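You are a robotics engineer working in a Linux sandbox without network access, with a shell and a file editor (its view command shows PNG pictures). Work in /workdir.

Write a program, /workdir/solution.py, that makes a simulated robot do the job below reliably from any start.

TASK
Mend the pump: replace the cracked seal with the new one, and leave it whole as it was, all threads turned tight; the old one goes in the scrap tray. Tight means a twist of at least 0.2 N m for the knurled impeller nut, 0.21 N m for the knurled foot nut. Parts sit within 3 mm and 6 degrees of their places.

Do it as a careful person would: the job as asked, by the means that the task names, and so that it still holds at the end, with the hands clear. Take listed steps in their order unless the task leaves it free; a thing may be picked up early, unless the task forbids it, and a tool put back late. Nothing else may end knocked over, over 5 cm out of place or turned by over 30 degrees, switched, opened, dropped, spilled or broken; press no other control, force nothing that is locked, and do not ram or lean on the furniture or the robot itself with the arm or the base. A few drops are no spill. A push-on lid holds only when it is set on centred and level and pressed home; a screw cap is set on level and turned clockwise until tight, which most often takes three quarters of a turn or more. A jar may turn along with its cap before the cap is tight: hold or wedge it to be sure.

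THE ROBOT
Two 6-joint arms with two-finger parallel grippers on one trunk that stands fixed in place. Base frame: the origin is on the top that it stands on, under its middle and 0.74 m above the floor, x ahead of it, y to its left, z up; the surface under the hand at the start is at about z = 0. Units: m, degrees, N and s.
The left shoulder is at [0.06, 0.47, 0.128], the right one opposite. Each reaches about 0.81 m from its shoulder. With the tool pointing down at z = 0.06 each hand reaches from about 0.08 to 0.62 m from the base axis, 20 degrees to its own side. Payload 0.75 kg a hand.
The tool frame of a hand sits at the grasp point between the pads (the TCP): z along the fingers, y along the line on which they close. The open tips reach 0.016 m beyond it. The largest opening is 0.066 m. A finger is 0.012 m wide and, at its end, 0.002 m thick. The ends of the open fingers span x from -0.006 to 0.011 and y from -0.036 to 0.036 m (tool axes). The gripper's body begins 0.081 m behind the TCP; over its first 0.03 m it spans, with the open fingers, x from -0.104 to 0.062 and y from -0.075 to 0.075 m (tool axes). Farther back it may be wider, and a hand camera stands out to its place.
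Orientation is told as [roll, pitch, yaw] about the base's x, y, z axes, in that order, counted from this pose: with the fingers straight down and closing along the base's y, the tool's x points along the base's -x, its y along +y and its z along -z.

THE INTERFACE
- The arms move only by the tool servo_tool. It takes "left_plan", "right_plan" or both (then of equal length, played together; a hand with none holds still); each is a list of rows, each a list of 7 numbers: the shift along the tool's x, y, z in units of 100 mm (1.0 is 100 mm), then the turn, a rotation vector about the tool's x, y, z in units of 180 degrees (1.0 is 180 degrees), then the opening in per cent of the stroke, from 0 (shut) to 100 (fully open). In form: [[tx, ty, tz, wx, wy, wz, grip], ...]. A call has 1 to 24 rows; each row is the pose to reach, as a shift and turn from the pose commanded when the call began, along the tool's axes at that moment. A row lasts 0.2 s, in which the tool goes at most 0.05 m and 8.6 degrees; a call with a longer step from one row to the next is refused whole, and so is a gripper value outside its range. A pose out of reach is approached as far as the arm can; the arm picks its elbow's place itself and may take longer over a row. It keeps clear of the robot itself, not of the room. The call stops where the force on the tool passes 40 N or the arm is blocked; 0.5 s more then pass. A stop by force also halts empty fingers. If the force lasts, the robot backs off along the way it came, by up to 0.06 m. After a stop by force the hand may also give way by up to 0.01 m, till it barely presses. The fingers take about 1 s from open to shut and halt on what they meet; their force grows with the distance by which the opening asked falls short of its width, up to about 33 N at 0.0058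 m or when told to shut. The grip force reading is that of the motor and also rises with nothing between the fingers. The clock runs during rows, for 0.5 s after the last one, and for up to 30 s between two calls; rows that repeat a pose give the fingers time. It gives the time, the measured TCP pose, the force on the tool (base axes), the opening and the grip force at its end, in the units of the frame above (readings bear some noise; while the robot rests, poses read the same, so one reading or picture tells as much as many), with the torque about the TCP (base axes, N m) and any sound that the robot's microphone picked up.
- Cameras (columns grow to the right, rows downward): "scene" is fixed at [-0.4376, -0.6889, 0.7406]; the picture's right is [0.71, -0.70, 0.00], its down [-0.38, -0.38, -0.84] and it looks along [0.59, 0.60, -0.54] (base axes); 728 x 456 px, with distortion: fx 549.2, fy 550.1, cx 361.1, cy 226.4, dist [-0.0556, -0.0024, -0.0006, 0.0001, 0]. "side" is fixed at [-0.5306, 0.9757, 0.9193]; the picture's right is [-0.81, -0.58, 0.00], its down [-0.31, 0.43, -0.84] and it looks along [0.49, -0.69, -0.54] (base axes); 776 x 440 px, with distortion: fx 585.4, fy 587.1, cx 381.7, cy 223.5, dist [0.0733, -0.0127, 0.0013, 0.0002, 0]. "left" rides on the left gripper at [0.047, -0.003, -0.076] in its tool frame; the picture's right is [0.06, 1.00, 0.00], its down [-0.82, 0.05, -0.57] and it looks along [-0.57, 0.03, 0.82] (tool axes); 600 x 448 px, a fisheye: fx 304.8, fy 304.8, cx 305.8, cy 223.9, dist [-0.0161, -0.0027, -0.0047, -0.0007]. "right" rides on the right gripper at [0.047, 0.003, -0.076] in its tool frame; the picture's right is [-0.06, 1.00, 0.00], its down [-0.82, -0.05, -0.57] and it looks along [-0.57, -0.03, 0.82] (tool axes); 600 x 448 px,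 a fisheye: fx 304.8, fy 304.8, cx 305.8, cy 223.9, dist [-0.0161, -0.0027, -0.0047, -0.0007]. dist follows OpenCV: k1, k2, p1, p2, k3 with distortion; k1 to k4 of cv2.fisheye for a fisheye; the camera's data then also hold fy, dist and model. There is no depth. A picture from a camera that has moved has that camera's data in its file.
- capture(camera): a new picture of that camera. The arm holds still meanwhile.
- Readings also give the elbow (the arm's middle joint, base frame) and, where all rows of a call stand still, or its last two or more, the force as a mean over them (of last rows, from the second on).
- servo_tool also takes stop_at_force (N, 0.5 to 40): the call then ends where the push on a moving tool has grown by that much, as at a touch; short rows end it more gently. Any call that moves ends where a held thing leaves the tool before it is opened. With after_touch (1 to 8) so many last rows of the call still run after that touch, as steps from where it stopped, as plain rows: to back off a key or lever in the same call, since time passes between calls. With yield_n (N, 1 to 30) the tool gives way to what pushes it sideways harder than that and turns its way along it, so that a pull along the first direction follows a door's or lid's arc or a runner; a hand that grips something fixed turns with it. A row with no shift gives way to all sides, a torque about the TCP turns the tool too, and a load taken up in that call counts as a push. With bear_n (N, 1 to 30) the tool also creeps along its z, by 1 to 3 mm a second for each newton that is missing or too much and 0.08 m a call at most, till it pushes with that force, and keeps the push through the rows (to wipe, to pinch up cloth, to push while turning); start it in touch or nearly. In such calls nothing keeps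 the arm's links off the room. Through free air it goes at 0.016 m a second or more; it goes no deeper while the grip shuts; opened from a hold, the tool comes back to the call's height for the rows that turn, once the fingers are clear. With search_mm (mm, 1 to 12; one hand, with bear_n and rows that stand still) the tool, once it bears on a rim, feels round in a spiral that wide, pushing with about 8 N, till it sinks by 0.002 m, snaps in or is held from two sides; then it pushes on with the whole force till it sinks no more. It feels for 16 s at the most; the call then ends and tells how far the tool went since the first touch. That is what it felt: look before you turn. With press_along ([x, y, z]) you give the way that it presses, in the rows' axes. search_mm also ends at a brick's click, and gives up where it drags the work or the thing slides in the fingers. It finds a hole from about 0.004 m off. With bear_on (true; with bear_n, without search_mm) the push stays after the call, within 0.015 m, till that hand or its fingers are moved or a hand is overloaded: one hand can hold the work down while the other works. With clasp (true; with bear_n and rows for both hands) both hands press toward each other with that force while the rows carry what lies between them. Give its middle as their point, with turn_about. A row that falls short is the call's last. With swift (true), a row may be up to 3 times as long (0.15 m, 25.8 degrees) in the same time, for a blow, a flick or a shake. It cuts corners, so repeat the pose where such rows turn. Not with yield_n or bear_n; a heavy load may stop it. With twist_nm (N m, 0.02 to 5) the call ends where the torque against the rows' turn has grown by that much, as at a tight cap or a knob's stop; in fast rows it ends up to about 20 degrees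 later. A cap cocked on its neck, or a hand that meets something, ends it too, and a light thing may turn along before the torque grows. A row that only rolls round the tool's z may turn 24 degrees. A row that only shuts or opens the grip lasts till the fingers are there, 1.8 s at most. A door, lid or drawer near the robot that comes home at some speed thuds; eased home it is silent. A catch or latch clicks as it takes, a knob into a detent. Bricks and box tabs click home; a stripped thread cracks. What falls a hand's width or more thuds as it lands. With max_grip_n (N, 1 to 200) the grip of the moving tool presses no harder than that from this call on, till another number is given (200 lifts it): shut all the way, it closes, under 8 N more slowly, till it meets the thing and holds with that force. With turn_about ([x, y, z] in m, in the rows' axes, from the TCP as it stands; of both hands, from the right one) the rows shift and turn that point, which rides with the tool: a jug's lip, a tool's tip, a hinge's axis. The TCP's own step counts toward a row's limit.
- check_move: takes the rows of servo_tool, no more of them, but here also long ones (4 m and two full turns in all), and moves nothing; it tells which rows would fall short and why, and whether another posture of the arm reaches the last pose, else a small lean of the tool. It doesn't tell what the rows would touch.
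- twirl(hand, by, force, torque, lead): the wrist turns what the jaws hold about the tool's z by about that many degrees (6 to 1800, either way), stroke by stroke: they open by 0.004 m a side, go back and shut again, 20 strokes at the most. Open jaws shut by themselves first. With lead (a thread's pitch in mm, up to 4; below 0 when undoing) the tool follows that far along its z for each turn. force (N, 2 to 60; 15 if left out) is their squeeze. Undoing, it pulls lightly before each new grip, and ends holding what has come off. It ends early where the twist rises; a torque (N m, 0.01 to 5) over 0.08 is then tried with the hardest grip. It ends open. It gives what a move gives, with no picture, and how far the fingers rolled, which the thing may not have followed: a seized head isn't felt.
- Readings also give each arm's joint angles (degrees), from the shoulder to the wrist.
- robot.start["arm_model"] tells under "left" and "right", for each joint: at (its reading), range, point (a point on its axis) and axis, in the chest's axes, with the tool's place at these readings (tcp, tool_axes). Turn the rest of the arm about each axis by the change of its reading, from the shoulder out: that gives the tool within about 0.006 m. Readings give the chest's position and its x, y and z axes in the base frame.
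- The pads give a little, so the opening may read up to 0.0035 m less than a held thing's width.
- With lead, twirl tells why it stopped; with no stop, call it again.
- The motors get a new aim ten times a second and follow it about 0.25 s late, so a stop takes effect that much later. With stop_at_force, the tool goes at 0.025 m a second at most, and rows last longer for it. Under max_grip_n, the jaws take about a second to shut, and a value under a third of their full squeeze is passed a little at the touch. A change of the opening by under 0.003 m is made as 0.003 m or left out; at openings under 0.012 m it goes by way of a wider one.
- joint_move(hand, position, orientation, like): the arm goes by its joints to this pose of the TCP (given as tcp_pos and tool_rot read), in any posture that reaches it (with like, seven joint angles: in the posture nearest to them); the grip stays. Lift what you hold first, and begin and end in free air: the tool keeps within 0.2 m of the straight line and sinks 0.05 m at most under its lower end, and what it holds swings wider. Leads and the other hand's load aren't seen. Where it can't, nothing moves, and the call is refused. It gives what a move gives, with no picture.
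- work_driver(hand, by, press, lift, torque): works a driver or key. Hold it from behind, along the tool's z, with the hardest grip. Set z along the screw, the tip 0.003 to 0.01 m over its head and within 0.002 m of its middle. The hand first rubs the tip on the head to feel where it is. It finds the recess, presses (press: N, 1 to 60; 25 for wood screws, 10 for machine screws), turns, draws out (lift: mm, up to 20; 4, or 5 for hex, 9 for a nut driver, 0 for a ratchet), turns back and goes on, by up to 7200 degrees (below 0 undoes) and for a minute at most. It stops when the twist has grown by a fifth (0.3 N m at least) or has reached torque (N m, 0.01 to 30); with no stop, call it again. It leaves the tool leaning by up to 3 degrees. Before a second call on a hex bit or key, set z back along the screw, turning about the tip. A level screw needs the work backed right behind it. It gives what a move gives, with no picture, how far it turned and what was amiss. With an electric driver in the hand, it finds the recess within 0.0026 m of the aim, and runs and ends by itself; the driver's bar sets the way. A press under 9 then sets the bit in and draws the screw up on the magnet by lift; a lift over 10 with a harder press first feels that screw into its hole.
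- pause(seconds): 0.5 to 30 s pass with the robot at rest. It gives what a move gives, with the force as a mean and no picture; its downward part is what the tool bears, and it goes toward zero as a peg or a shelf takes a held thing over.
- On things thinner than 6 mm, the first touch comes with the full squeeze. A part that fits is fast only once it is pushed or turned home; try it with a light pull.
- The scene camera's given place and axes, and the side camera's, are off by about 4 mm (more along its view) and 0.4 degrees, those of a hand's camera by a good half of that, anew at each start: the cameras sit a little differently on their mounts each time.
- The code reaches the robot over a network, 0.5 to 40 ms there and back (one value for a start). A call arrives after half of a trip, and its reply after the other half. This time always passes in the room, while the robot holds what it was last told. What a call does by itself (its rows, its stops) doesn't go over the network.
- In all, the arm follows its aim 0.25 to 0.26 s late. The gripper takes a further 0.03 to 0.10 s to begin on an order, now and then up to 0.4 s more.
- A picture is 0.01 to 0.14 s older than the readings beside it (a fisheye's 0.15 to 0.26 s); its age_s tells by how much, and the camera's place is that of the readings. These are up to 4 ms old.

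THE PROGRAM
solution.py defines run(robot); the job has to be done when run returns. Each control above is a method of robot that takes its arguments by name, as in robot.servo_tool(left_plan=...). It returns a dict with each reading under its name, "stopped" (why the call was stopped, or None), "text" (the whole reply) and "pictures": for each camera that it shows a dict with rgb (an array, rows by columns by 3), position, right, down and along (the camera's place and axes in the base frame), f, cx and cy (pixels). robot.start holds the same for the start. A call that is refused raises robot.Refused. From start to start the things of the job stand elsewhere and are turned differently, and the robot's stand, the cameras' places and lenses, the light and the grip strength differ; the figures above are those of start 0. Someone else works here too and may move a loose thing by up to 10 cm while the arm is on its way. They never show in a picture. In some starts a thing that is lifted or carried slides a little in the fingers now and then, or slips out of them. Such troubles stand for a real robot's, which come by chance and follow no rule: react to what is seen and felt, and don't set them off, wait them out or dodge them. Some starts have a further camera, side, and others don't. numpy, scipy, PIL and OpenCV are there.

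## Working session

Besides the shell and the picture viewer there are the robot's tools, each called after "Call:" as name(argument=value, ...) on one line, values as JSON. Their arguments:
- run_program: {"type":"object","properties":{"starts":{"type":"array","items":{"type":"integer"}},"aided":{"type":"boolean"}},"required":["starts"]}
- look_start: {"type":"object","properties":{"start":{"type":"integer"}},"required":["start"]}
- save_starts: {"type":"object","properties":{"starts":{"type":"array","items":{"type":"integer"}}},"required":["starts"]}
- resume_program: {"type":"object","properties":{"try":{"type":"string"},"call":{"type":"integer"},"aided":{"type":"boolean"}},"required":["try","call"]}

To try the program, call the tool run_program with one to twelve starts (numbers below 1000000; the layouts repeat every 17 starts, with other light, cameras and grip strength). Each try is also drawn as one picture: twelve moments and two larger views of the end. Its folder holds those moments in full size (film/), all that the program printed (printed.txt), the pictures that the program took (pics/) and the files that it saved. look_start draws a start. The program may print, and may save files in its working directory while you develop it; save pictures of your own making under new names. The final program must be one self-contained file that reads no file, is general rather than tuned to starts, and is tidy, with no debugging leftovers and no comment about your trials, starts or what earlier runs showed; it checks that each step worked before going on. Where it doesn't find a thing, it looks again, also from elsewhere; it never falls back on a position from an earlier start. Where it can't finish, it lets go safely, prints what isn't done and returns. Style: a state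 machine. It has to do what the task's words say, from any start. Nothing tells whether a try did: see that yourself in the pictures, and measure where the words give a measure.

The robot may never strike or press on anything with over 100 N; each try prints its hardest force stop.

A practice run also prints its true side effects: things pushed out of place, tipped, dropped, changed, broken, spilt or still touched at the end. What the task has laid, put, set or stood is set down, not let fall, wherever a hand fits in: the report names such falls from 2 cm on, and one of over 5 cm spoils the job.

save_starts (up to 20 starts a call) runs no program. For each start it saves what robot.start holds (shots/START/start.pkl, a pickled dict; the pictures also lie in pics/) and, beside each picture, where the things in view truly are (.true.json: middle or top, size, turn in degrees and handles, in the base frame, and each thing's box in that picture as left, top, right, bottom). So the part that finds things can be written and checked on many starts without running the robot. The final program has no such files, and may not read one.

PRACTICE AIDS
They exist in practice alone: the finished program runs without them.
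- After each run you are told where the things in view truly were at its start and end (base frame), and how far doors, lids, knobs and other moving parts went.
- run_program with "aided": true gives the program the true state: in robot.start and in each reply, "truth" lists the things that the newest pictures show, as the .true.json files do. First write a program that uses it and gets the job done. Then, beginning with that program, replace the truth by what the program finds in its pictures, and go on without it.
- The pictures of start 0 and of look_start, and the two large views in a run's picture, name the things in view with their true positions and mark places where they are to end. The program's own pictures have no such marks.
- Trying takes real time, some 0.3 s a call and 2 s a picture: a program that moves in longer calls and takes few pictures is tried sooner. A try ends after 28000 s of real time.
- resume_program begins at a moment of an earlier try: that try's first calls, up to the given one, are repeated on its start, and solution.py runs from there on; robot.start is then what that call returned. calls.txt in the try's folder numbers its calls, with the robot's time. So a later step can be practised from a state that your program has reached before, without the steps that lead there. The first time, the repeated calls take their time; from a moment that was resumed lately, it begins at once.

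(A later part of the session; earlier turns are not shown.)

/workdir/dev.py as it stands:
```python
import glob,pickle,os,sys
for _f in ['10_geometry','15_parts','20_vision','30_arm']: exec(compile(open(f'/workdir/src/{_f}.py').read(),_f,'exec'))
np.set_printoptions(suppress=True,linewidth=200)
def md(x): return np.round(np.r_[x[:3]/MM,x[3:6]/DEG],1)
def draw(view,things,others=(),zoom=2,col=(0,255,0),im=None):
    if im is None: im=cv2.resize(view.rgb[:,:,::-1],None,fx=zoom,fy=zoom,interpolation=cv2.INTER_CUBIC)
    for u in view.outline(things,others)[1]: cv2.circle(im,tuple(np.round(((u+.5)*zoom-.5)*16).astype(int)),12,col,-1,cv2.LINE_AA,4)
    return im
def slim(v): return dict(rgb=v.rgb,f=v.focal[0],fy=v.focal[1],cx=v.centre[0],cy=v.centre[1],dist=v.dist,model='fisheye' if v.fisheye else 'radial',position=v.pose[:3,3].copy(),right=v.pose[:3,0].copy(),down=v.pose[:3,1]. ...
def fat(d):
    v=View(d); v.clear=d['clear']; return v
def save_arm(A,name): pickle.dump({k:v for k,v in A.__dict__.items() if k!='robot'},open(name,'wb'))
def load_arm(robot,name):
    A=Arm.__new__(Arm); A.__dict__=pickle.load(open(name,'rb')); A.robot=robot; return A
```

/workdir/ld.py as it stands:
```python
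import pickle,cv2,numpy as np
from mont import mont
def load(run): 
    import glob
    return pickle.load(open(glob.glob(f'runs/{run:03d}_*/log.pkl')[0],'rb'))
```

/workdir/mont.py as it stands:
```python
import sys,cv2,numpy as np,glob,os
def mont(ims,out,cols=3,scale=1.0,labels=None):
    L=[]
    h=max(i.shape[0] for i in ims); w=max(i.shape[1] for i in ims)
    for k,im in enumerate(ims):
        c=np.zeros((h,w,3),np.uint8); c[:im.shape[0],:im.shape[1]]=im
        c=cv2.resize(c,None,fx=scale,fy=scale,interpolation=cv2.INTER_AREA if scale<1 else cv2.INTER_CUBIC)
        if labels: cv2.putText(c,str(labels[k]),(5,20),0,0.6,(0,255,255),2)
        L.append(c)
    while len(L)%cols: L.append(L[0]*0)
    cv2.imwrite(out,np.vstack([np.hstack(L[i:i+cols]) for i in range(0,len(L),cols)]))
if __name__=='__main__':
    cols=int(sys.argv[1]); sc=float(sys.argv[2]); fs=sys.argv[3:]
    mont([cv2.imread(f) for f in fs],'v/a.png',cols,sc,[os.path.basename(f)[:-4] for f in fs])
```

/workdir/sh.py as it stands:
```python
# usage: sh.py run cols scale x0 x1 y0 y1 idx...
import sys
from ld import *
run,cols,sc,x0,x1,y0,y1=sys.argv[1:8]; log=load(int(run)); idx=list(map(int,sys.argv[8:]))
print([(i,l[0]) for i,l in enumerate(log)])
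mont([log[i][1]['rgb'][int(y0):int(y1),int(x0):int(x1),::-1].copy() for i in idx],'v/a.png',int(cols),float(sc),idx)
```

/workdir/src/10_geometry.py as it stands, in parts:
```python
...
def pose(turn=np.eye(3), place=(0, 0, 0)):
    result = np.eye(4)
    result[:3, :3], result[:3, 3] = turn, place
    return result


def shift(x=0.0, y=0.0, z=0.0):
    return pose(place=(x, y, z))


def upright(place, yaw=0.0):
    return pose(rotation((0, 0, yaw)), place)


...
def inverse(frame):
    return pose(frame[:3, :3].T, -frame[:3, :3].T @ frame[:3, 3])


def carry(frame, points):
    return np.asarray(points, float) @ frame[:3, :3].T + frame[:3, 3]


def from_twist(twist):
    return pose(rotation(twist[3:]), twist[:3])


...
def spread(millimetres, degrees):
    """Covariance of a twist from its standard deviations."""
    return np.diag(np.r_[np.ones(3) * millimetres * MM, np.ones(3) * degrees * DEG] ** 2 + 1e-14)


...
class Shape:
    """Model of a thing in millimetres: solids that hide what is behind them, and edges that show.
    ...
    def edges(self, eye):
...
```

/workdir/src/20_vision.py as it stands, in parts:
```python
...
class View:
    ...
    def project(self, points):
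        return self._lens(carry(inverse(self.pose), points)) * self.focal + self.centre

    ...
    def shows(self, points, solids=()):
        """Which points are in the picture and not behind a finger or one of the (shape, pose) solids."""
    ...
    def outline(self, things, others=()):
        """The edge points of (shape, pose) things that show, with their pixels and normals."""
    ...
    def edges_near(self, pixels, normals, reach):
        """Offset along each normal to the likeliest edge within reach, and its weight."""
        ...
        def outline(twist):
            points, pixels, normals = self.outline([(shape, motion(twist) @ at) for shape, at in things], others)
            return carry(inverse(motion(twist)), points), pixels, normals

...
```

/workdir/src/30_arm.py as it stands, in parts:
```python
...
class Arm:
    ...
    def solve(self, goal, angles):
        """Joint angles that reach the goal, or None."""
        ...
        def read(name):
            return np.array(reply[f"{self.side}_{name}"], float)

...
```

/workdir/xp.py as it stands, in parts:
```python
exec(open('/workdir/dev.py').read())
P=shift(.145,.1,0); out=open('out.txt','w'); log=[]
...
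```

```bash
cd /workdir && cat runs/012_start13/out.txt | tail -40; tail -12 runs/012_start13/calls.txt; python sh.py 12 4 1.2 150 450 80 380 0 1 2 3 4 5 6 7 8 9; python - <<'E'
import pickle
s=pickle.load(open('shots/13/start.pkl','rb'))
print(s['arm_model']['left']); print(s['pictures'].keys())
E
```

```text
pick t: 807.9 pos [ 0.6 -0.2 -0.4] q6 -13 w 0.0289 F [0.  1.4 5.4] T 0.0 
pull t: 809.7 pos [145.6  99.8 118.6] q6 -13 w 0.0289 F [-0.1  2.2  1.8] T 0.03 
pull t: 810.5 pos [145.3 100.7 118.5] q6 -13 w 0.0289 F [ 0.1  1.9 -2.9] T 0.03 
pull t: 811.2 pos [145.3 100.6 120.6] q6 -13 w 0.0289 F [ 0.2  2.6 -4.4] T 0.02 
pull t: 812.0 pos [145.  100.4 122.4] q6 -13 w 0.0289 F [ 0.5  1.2 -4.8] T 0.04 
pull t: 812.7 pos [144.9 100.6 123.7] q6 -13 w 0.0289 F [ 0.1 -1.9 -6.6] T 0.04 
pull t: 813.4 pos [145.2 100.4 126.2] q6 -13 w 0.0289 F [ 0.8 -2.4 -7.5] T 0.0 
up t: 814.4 pos [145.4  99.7 198.7] q6 -13 w 0.0289 F [ 0.2 -1.4 -5.4] T 0.02 
{'name': 'cracked seal', 'centre': [0.145, 0.1, 0.184], 'size': [0.03, 0.03, 0.014], 'yaw': -90.0, 'tilt': 1, 'foot_top_z': [0.177, 0.191]}
put t: 822.1 pos [-0.3 -0.9 -1.2] q6 -66 w 0.0289 F [ 1.  -1.6 11.4] T -0.18 
{'name': 'cracked seal', 'centre': [0.248, 0.38, 0.007], 'size': [0.03, 0.03, 0.014], 'yaw': -90.0, 'tilt': 0, 'foot_top_z': [0.0, 0.014]}
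place bare True 0.96 134 [ 0.1  0.2 -0.1 -0.  -0.   0. ]
place bare True 0.99 145 [-0.5 -0.1  0.2 -0.  -0.  -0.1]
place bare True 0.96 136 [ 0.5  0.3 -0.2  0.   0.   0.1]
place bare True 0.83 121 [ 0.  -0.3 -0.  -0.1 -0.  -0. ]
place bare True 0.9 63 [-0.1  0.3  0.3  0.   0.   0. ]
place bare True 0.92 128 [ 0.  -0.3 -0.2  0.1  0.   0. ]
496 875.1 s servo_tool
497 876.1 s pause
498 876.1 s capture
499 876.1 s capture
500 877.5 s servo_tool
501 878.5 s pause
502 878.5 s capture
503 878.6 s capture
504 880.2 s servo_tool
505 881.2 s pause
506 881.3 s capture
507 881.3 s capture
[(0, 'seal gripped'), (1, 'seal held'), (2, 'old on table'), (3, 'old on table'), (4, 'bare'), (5, 'bare'), (6, 'bare'), (7, 'bare'), (8, 'bare'), (9, 'bare')]
{'at': [36.89, -6.84, 0.0, 79.17, -0.1, 108.38, 36.6], 'range': [[-175.0, 175.0], [-104.0, 70.0], [0.0, 0.0], [2.0, 178.0], [-175.0, 175.0], [-105.0, 126.0], [-175.0, 175.0]], 'point': [[0.06, 0.47, -0.048], [0.06, 0.47, 0.0], [0.06, 0.47, 0.0], [0.0787, 0.4559, 0.305], [0.2311, 0.3415, 0.3657], [0.3073, 0.2843, 0.396], [0.3064, 0.2853, 0.2913]], 'axis': [[0.0, 0.0, -1.0], [0.6003, 0.7997, 0.0], [0.0, 0.0, 0.0], [0.6003, 0.7997, 0.0], [-0.762, 0.572, -0.3034], [0.5999, 0.8, 0.0016], [0.0091, -0.0088, 0.9999]], 'slides': [False, False, False, False, False, False, False], 'tcp': [0.3056, 0.2861, 0.1963], 'tool_axes': [[-1.0, 0.0037, 0.0083], [0.0038, 1.0, 0.0088], [-0.0083, 0.0088, -0.9999]]}
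dict_keys(['scene', 'right', 'left', 'side'])
```

View /workdir/v/a.png

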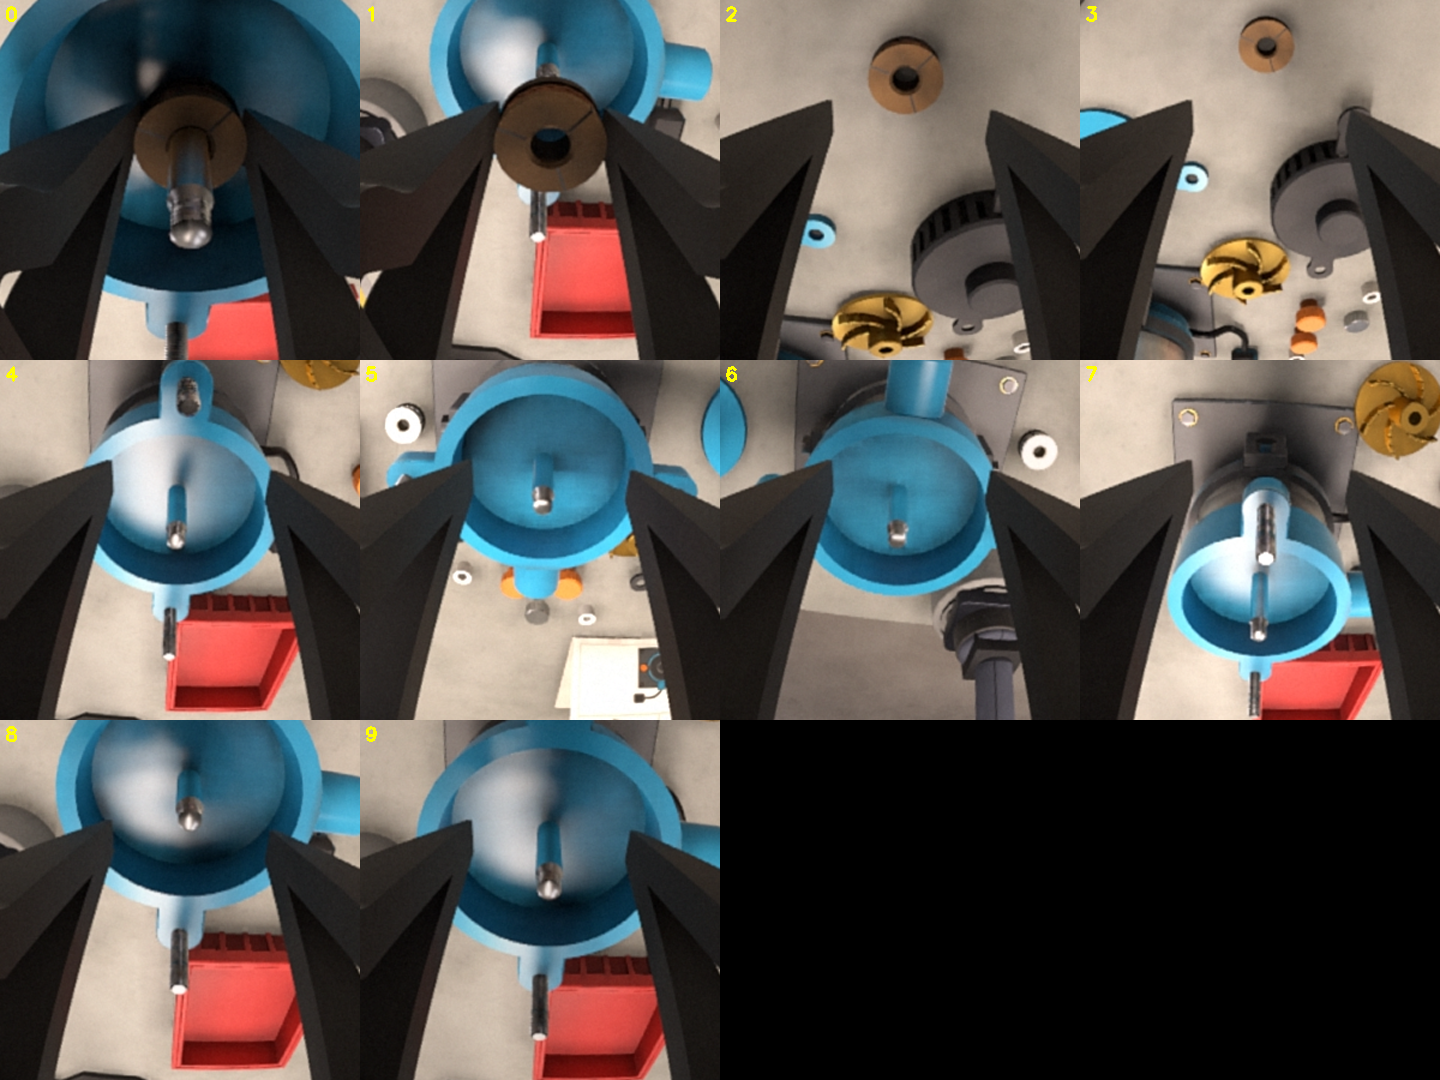

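```bash
cd /workdir && cat > bun.py <<'E'
exec(open('/workdir/dev.py').read())
from ld import load
from mont import mont
def views(run,*idx):
    log=load(run); return [fat(log[i][1]) for i in idx],[log[i][2] for i in idx]
def bundle(vs,build,p,sd=None,cam=(0.3,0.1),frame=shift(.145,.1,.12),reaches=(6,4,3,2,2,2),others=lambda i:()):
    """build(params dict, i) -> things; per-view camera corrections with prior cam"""
    names=list(p); x0=np.array([p[k] for k in names],float); x=x0.copy(); n=len(x); c=np.zeros((len(vs),6)); base=[v.pose.copy() for v in vs]
    S=np.array([(sd or {}).get(k,2.) for k in names]); pri=np.r_[1/S**2,np.tile(1/np.diag(spread(*cam)),len(vs))]
    def campose(i,t): return frame@from_twist(t)@inverse(frame)@base[i]
    def pts(x,i,eye):
        th=build(dict(zip(names,x)),i); return np.vstack([carry(pl,s.edges(carry(inverse(pl),eye))[0]) for s,pl in th])
    for reach in reaches:
        J=[];r=[];W=[]
        for i,v in enumerate(vs):
            v.pose=campose(i,c[i]); th=build(dict(zip(names,x)),i); eye=v.pose[:3,3]
            allp=pts(x,i,eye); sh=v.shows(allp,[*th,*others(i)]); _,px,nr=v.outline(th,others(i))
            if len(px)<3: continue
            off,w=v.edges_near(px,nr,reach); j=np.zeros((len(px),n+6*len(vs)))
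            for k in range(n):
                d=np.zeros(n); d[k]=1e-4; j[:,k]=((v.project(pts(x+d,i,eye)[sh])-px)*nr).sum(1)/1e-4
            for k in range(6):
                v.pose=campose(i,c[i]+np.eye(6)[k]*1e-6); j[:,n+6*i+k]=((v.project(allp[sh])-px)*nr).sum(1)/1e-6
            J.append(j); r.append(-off); W.append(w)
        J=np.vstack(J); r=np.concatenate(r); W=np.concatenate(W); s=np.zeros(J.shape[1])
        for _ in range(5):
            w=W/(1+((r+J@s)/(.35*reach))**2)**2; H=J.T@(J*w[:,None])+np.diag(pri); s=-np.linalg.solve(H,J.T@(w*r)+pri*np.r_[x-x0,c.ravel()])
        x+=s[:n]; c+=s[n:].reshape(-1,6)
    for i,v in enumerate(vs): v.pose=campose(i,c[i])
    e=np.sqrt(np.diag(np.linalg.inv(H)))[:n]
    print(' '.join(f'{k}={a:.2f}({b:.2f})' for k,a,b in zip(names,x,e)),'support',np.mean((abs(r+J@s)<1)&(W>0)).round(2))
    return dict(zip(names,x))
def show(vs,build,p,zoom=3,size=200,cols=3,centre=None,out='v/a.png',others=lambda i:()):
    ims=[]
    for i,v in enumerate(vs):
        th=build(p,i); im=draw(v,th,others(i),zoom=zoom); c=v.outline(th,others(i))[1].mean(0) if centre is None else v.project(np.array(centre))
        im=cv2.copyMakeBorder(im,*[size*zoom]*4,cv2.BORDER_CONSTANT); a,b=np.int32((c+size/2)*zoom); ims.append(im[b:b+size*zoom,a:a+size*zoom].copy())
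    mont(ims,out,cols,1,list(range(len(ims))))
P=shift(.145,.1,0)
def arc(x,y,z,r,a0,a1,n=6):
    a=np.linspace(a0,a1,n+1)*DEG; q=np.c_[x+r*np.cos(a),y+r*np.sin(a),np.full(n+1,z)]; return [(q[i],q[i+1]) for i in range(n)]
E
cat > b1.py <<'E'
exec(open('bun.py').read())
vs,_=views(12,4,5,6,7,8,9)
def build(p,i):
    g=type('g',(),p)
    S=Shape(tubes=[(0,0,91,g.z,g.ro,g.ri),(0,0,96,136,5,0)]+[(0,s*g.sy,124,g.sz,g.sr,0) for s in(1,-1)],
      rings=[(0,0,g.z,g.ro),(0,0,g.z,g.ri),(0,0,g.fz,g.ri-.01)]+[(0,s*g.sy,g.sz,g.sr) for s in(1,-1)],
      flanks=[(0,s*g.sy,126,g.sz,g.sr) for s in(1,-1)]+[(0,0,136,144,g.tr),(0,0,110,133,g.hr)],
      lines=[((a*g.ew,s*54,g.ez),(a*g.ew,s*g.ey,g.ez)) for a in(1,-1) for s in(1,-1)])
    return [(S,P),(BODY2,P)]
BODY2=Shape(boxes=BODY.boxes/MM,tubes=BODY.tubes[1:]/MM,lines=[((*CORNERS[i - 1], z), (*CORNERS[i], z)) for i in range(4) for z in (0, 5.5)],rings=[(x * 57.5, y * 72.5, 7.5, 7) for x in (1, -1) for y in (1, -1)])
p=bundle(vs,build,dict(z=124,ro=52,ri=44,fz=96,sy=66,sz=160,sr=4,tr=4,hr=5,ew=10,ez=124,ey=66),sd=dict(ey=.01))
show(vs,build,p,zoom=2,size=260,centre=(.145,.1,.125))
E
python b1.py
```

```text
z=123.74(0.16) ro=52.00(0.07) ri=43.82(0.06) fz=95.90(0.22) sy=66.44(0.14) sz=158.08(0.21) sr=3.44(0.06) tr=4.00(0.10) hr=4.87(0.14) ew=11.01(0.08) ez=123.18(0.54) ey=66.00(0.01) support 0.89
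```

View /workdir/v/a.png

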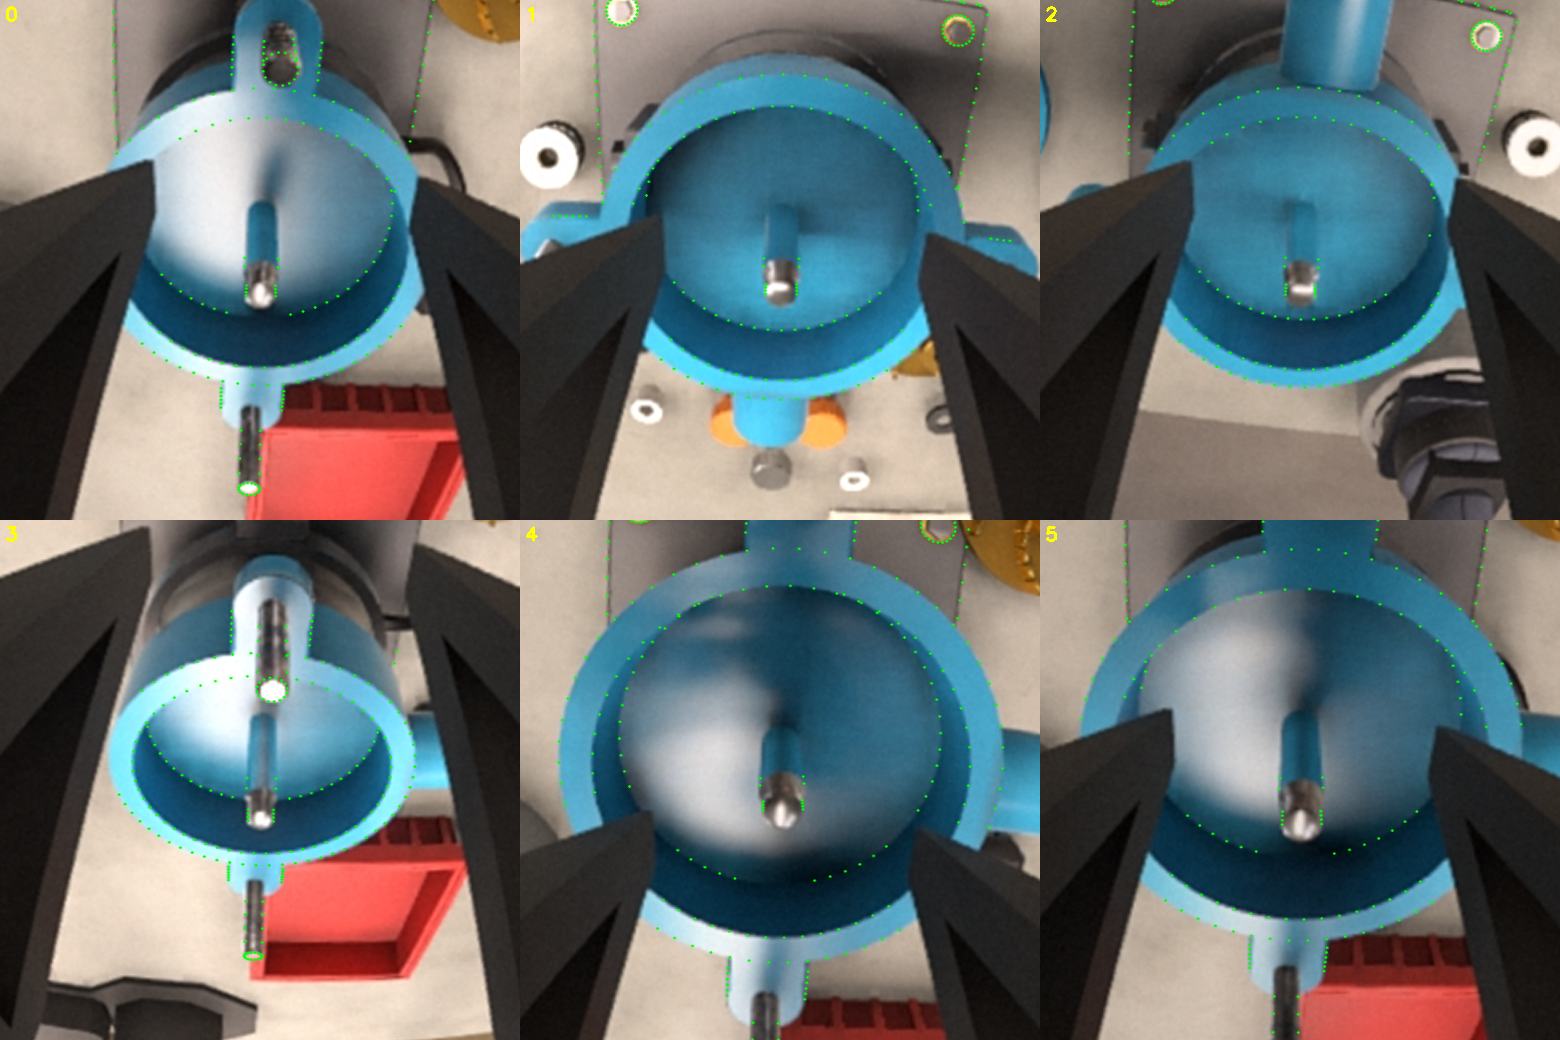

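```bash
cd /workdir && cat > b2.py <<'E'
exec(open('bun.py').read())
import sys
BODY2=Shape(boxes=BODY.boxes/MM,tubes=[(0,0,91.5,124,52,44),*BODY.tubes[1:]/MM],lines=[((*CORNERS[i - 1], z), (*CORNERS[i], z)) for i in range(4) for z in (0, 5.5)],rings=[(x * 57.5, y * 72.5, 7.5, 7) for x in (1, -1) for y in (1, -1)])
RIM=Shape(rings=[(0,0,124,52),(0,0,124,44)])
G=lambda p:type('g',(),p)
w=sys.argv[1]
if w=='imp':
    vs,_=views(10,14,15,16,17,18); vs+=views(11,0)[0]
    def build(p,i):
        g=G(p); return [(Shape(tubes=[(0,0,0,g.dz,g.dr,0),(0,0,0,24,g.hr,g.br)],rings=[(0,0,g.dz,g.dr),(0,0,g.hz,g.hr),(0,0,g.hz,g.br)],flanks=[(0,0,12,24,g.hr)]),P@shift(g.x*MM,g.y*MM,.110)),(BODY2,P),(RIM,P)]
    p=bundle(vs,build,dict(dz=3,dr=38,hr=12,hz=24,br=5.5,x=0,y=0)); show(vs,build,p,zoom=2,size=240,centre=(.145,.1,.125))
if w=='inut':
    vs,_=views(10,7,8,9,10,11)
    def build(p,i):
        g=G(p); return [(Shape(tubes=[(0,0,0,14,g.r,0)],rings=[(0,0,g.z,g.r),(0,0,0,g.r)],flanks=[(0,0,0,14,g.r)]),P@shift(g.x*MM,g.y*MM,.134)),(BODY2,P),(RIM,P)]
    p=bundle(vs,build,dict(r=13,z=14,x=0,y=0)); show(vs,build,p,zoom=4,size=120,centre=(.145,.1,.14))
if w=='plate':
    vs,_=views(10,2,3,4,5,6); vs+=views(8,7,8,9,10)[0]; vs=[vs[i] for i in(0,1,5,6,7,8)]
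    def build(p,i):
        g=G(p); pl=Shape(tubes=[(0,0,0,g.z,g.r,g.ci),(0,0,0,g.cz,g.co,g.ci)],boxes=[(-10,10,-70,-50,0,g.ez),(-10,10,50,70,0,g.ez)],rings=[(0,0,g.cz,g.co),(0,0,g.cz,g.ci),(0,0,g.z,g.co+.01)]+([(0,s*66,g.ez,g.hr) for s in(1,-1)] if i<2 else []),
            lines=[((a*g.ew,s*53,g.ez),(a*g.ew,s*66,g.ez)) for a in(1,-1) for s in(1,-1)]+arc(0,66,g.ez,g.er,0,180)+arc(0,-66,g.ez,g.er,180,360)+arc(0,0,g.z,g.r,-75,75,20)+arc(0,0,g.z,g.r,105,255,20))
        th=[(pl,P@shift(g.x*MM,g.y*MM,.124)),(BODY2,P)]
        if i>=2: th+=[(Shape(tubes=[(0,0,0,14,g.so,g.si)],rings=[(0,0,g.sz,g.so),(0,0,g.sz,g.si)],flanks=[(0,0,0,14,g.so)]),P@shift(0,s*.066,.130)) for s in(1,-1)]
        return th
    p=bundle(vs,build,dict(z=6,r=52,ci=16,co=23,cz=20,ez=6,hr=5,ew=11,er=11,so=9,si=5,sz=14,x=0,y=0)); show(vs,build,p,zoom=2,size=260,centre=(.145,.1,.135))
E
python b2.py imp; cp v/a.png v/b.png; python b2.py inut;  cp v/a.png v/c.png; python b2.py plate
```

```text
dz=3.30(0.18) dr=38.29(0.06) hr=11.32(0.06) hz=23.91(0.15) br=5.36(0.06) x=0.03(0.06) y=-0.17(0.09) support 0.91
r=13.17(0.05) z=13.08(0.20) x=0.01(0.09) y=-0.06(0.10) support 0.91
z=6.17(0.16) r=52.18(0.06) ci=16.77(0.05) co=22.53(0.07) cz=20.28(0.17) ez=6.11(0.22) hr=4.47(0.13) ew=10.70(0.11) er=11.36(0.08) so=9.12(0.07) si=5.29(0.11) sz=14.43(0.19) x=-0.01(0.07) y=-0.07(0.10) support 0.87
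```

View /workdir/v/a.png

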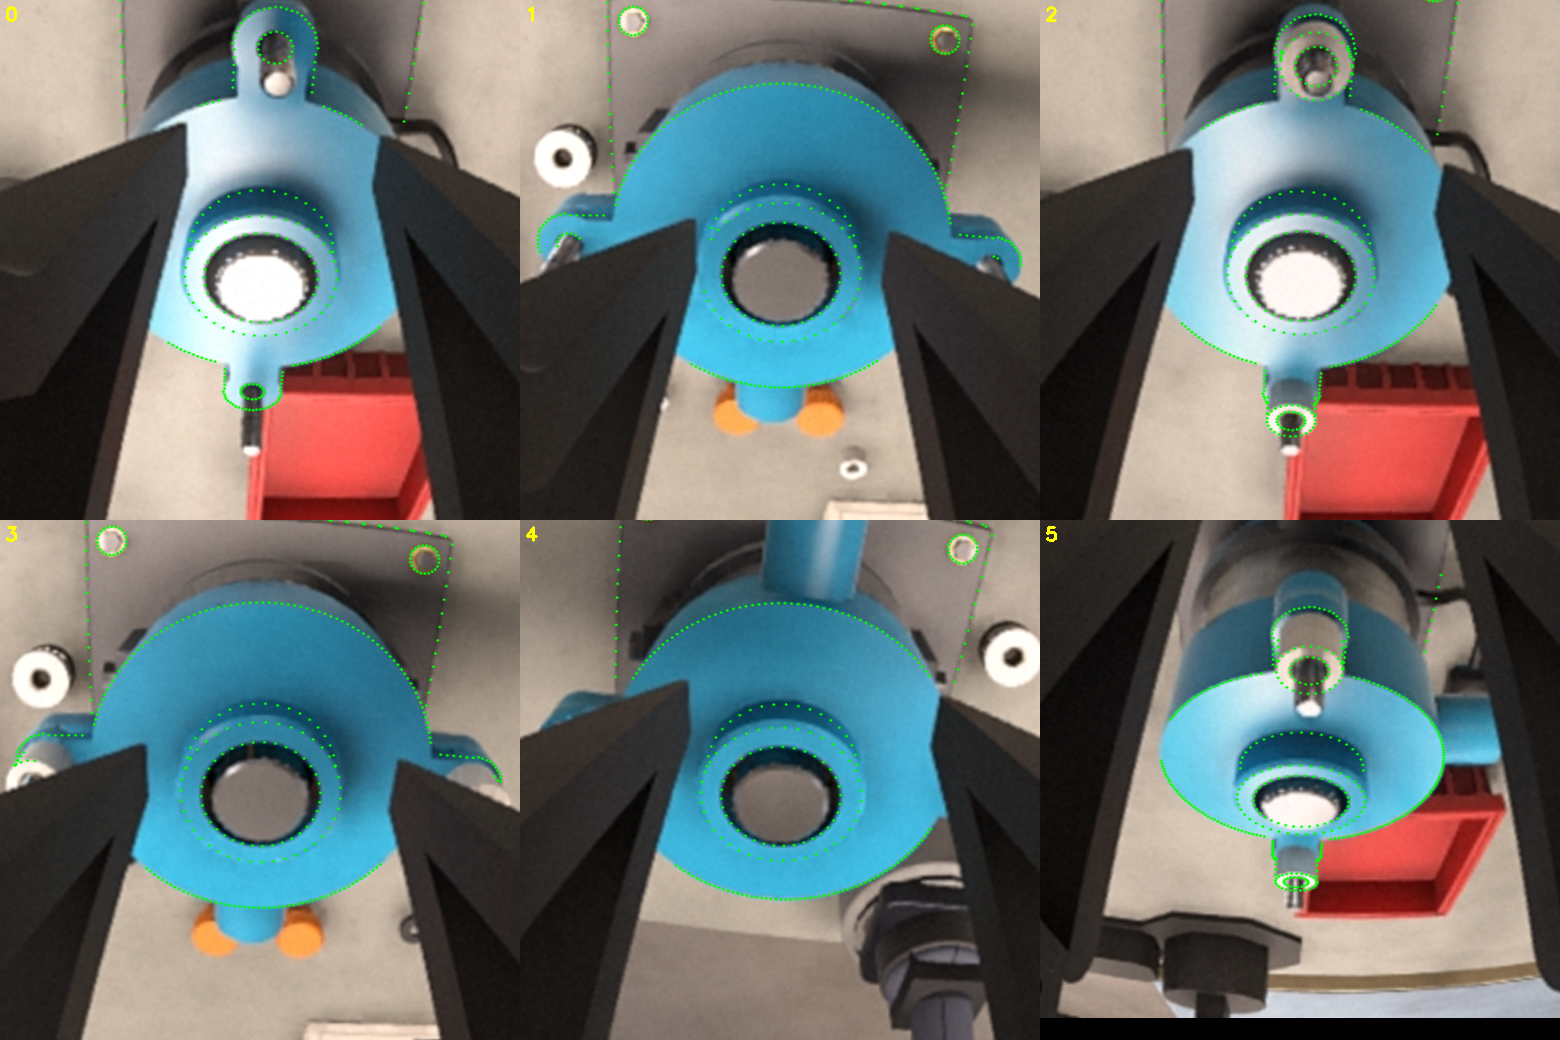

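View /workdir/v/b.png

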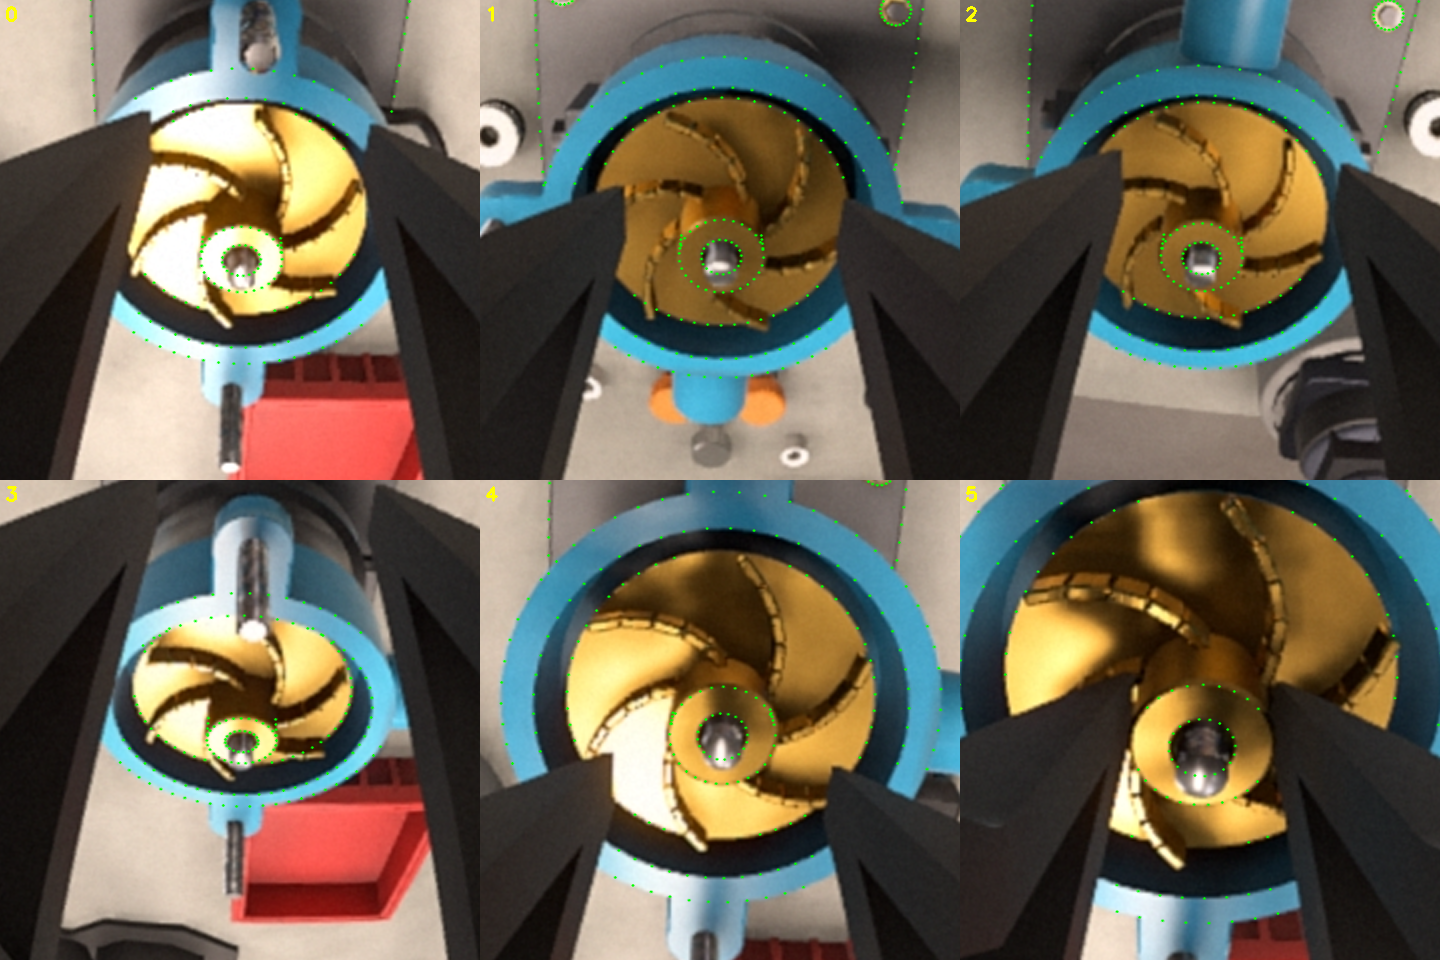

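```bash
cd /workdir && cat >> b2.py <<'E'
if w=='plate2':
    vs,T=views(10,5,6,4)
    def build(p,i):
        g=G(p); pl=Shape(tubes=[(0,0,0,6,52,16.8),(0,0,0,20,22.6,16.8)],boxes=[(-10,10,-60,-50,0,6),(-10,10,50,60,0,6)],rings=[(0,0,20.2,22.6),(0,0,20.2,16.8),(0,0,6.1,22.6)]+[(0,s*66,6.1,g.hr) for s in(1,-1)],
            lines=[((a*10.8,s*53,6.1),(a*10.8,s*66,6.1)) for a in(1,-1) for s in(1,-1)]+arc(0,66,6.1,11.2,0,180)+arc(0,-66,6.1,11.2,180,360)+arc(0,0,6.1,52.1,-75,75,20)+arc(0,0,6.1,52.1,105,255,20))
        return [(pl,upright((g.x*MM,g.y*MM,g.z*MM),g.a*DEG) if i<2 else T[2]@pose(DOWN)@upright((g.hx*MM,g.hy*MM,g.hz*MM),g.ha*DEG))]
    p=bundle(vs,build,dict(hr=5,x=139,y=281,z=0,a=-88,hx=0,hy=0,hz=-24,ha=90),reaches=(12,9,6,4,3,2,2)); show(vs,build,p,zoom=1,size=500)
if w=='seal':
    vs,T=views(12,2,3,1); vs+=views(11,4,5,6,8,9)[0]
    def build(p,i):
        g=G(p); pl=Shape(tubes=[(0,0,0,14,g.r,g.b)],rings=[(0,0,g.h,g.r),(0,0,g.h,g.b),(0,0,0,g.r0)])
        if i>2: return [(pl,P@shift(z=.096)),(BODY2,P),(RIM,P),(Shape(tubes=[(0,0,96,145,5,0)]),P)]
        return [(pl,upright((g.x*MM,g.y*MM,g.z*MM)) if i<2 else T[2]@pose(DOWN)@upright((g.hx*MM,g.hy*MM,g.hz*MM)))]
    p=bundle(vs,build,dict(r=15,b=5.5,h=14,r0=15,x=250,y=379,z=0,hx=0,hy=0,hz=-22),reaches=(9,6,4,3,2,2)); show(vs,build,p,zoom=3,size=130,cols=4)
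if w=='strainer':
    vs,T=views(8,1,2,3,4,5,6)
    def build(p,i):
        g=G(p); pl=Shape(tubes=[(0,0,0,24,46,0),(0,0,24,39.5,g.kr,0)],rings=[(0,0,g.dz,g.dr),(0,0,g.kz,g.kr),(0,0,g.dz,g.kr+.01),(0,0,0,g.br)]+([(0,s*66,g.ez,g.hr) for s in(1,-1)] if i>2 else []),flanks=[(0,0,25,39,g.kr)],
            lines=[((a*g.ew,s*48,g.ez),(a*g.ew,s*58,g.ez)) for a in(1,-1) for s in(1,-1)]+arc(0,66,g.ez,g.er,-30,210,8)+arc(0,-66,g.ez,g.er,150,390,8))
        if i<3: return [(pl,P@shift(z=.13)),(BODY2,P)]
        return [(pl,upright((g.x*MM,g.y*MM,g.z*MM),g.a*DEG) if i>3 else T[3]@pose(DOWN)@upright((g.hx*MM,g.hy*MM,g.hz*MM),g.ha*DEG))]
    p=bundle(vs,build,dict(hr=5,kr=14.3,kz=39.5,dz=24.3,dr=46,br=46,ez=18,ew=9,er=11,x=305,y=272,z=0,a=0,hx=0,hy=0,hz=-41,ha=90),reaches=(9,6,4,3,2,2)); show(vs,build,p,zoom=1.0.__int__(),size=460)
E
python b2.py plate2; cp v/a.png v/b.png; python b2.py seal;  cp v/a.png v/c.png; python b2.py strainer; python - <<'E'
import cv2,numpy as np
a,b,c=[cv2.imread(f'/workdir/v/{k}.png') for k in 'abc']
W=1500
cv2.imwrite('/workdir/v/a.png',np.vstack([cv2.resize(i,(W,i.shape[0]*W//i.shape[1])) for i in (a,b)]))
E
```

```text
hr=4.54(0.07) x=139.38(0.33) y=281.20(0.25) z=0.10(0.31) a=-88.01(0.09) hx=0.61(0.31) hy=0.03(0.32) hz=-23.65(0.31) ha=90.01(0.15) support 0.87
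r=15.03(0.06) b=5.46(0.10) h=13.46(0.24) r0=14.93(0.08) x=248.92(0.42) y=379.52(0.37) z=-0.14(0.91) hx=0.59(0.44) hy=0.10(0.34) hz=-22.01(0.66) support 0.93
hr=4.66(0.09) kr=14.87(0.06) kz=41.10(0.26) dz=23.97(0.26) dr=45.96(0.09) br=45.80(0.12) ez=18.67(0.23) ew=9.08(0.07) er=11.31(0.06) x=304.59(0.32) y=271.59(0.32) z=-0.07(0.43) a=-0.09(0.10) hx=0.59(0.34) hy=0.10(0.32) hz=-42.84(0.38) ha=90.38(0.12) support 0.82
```

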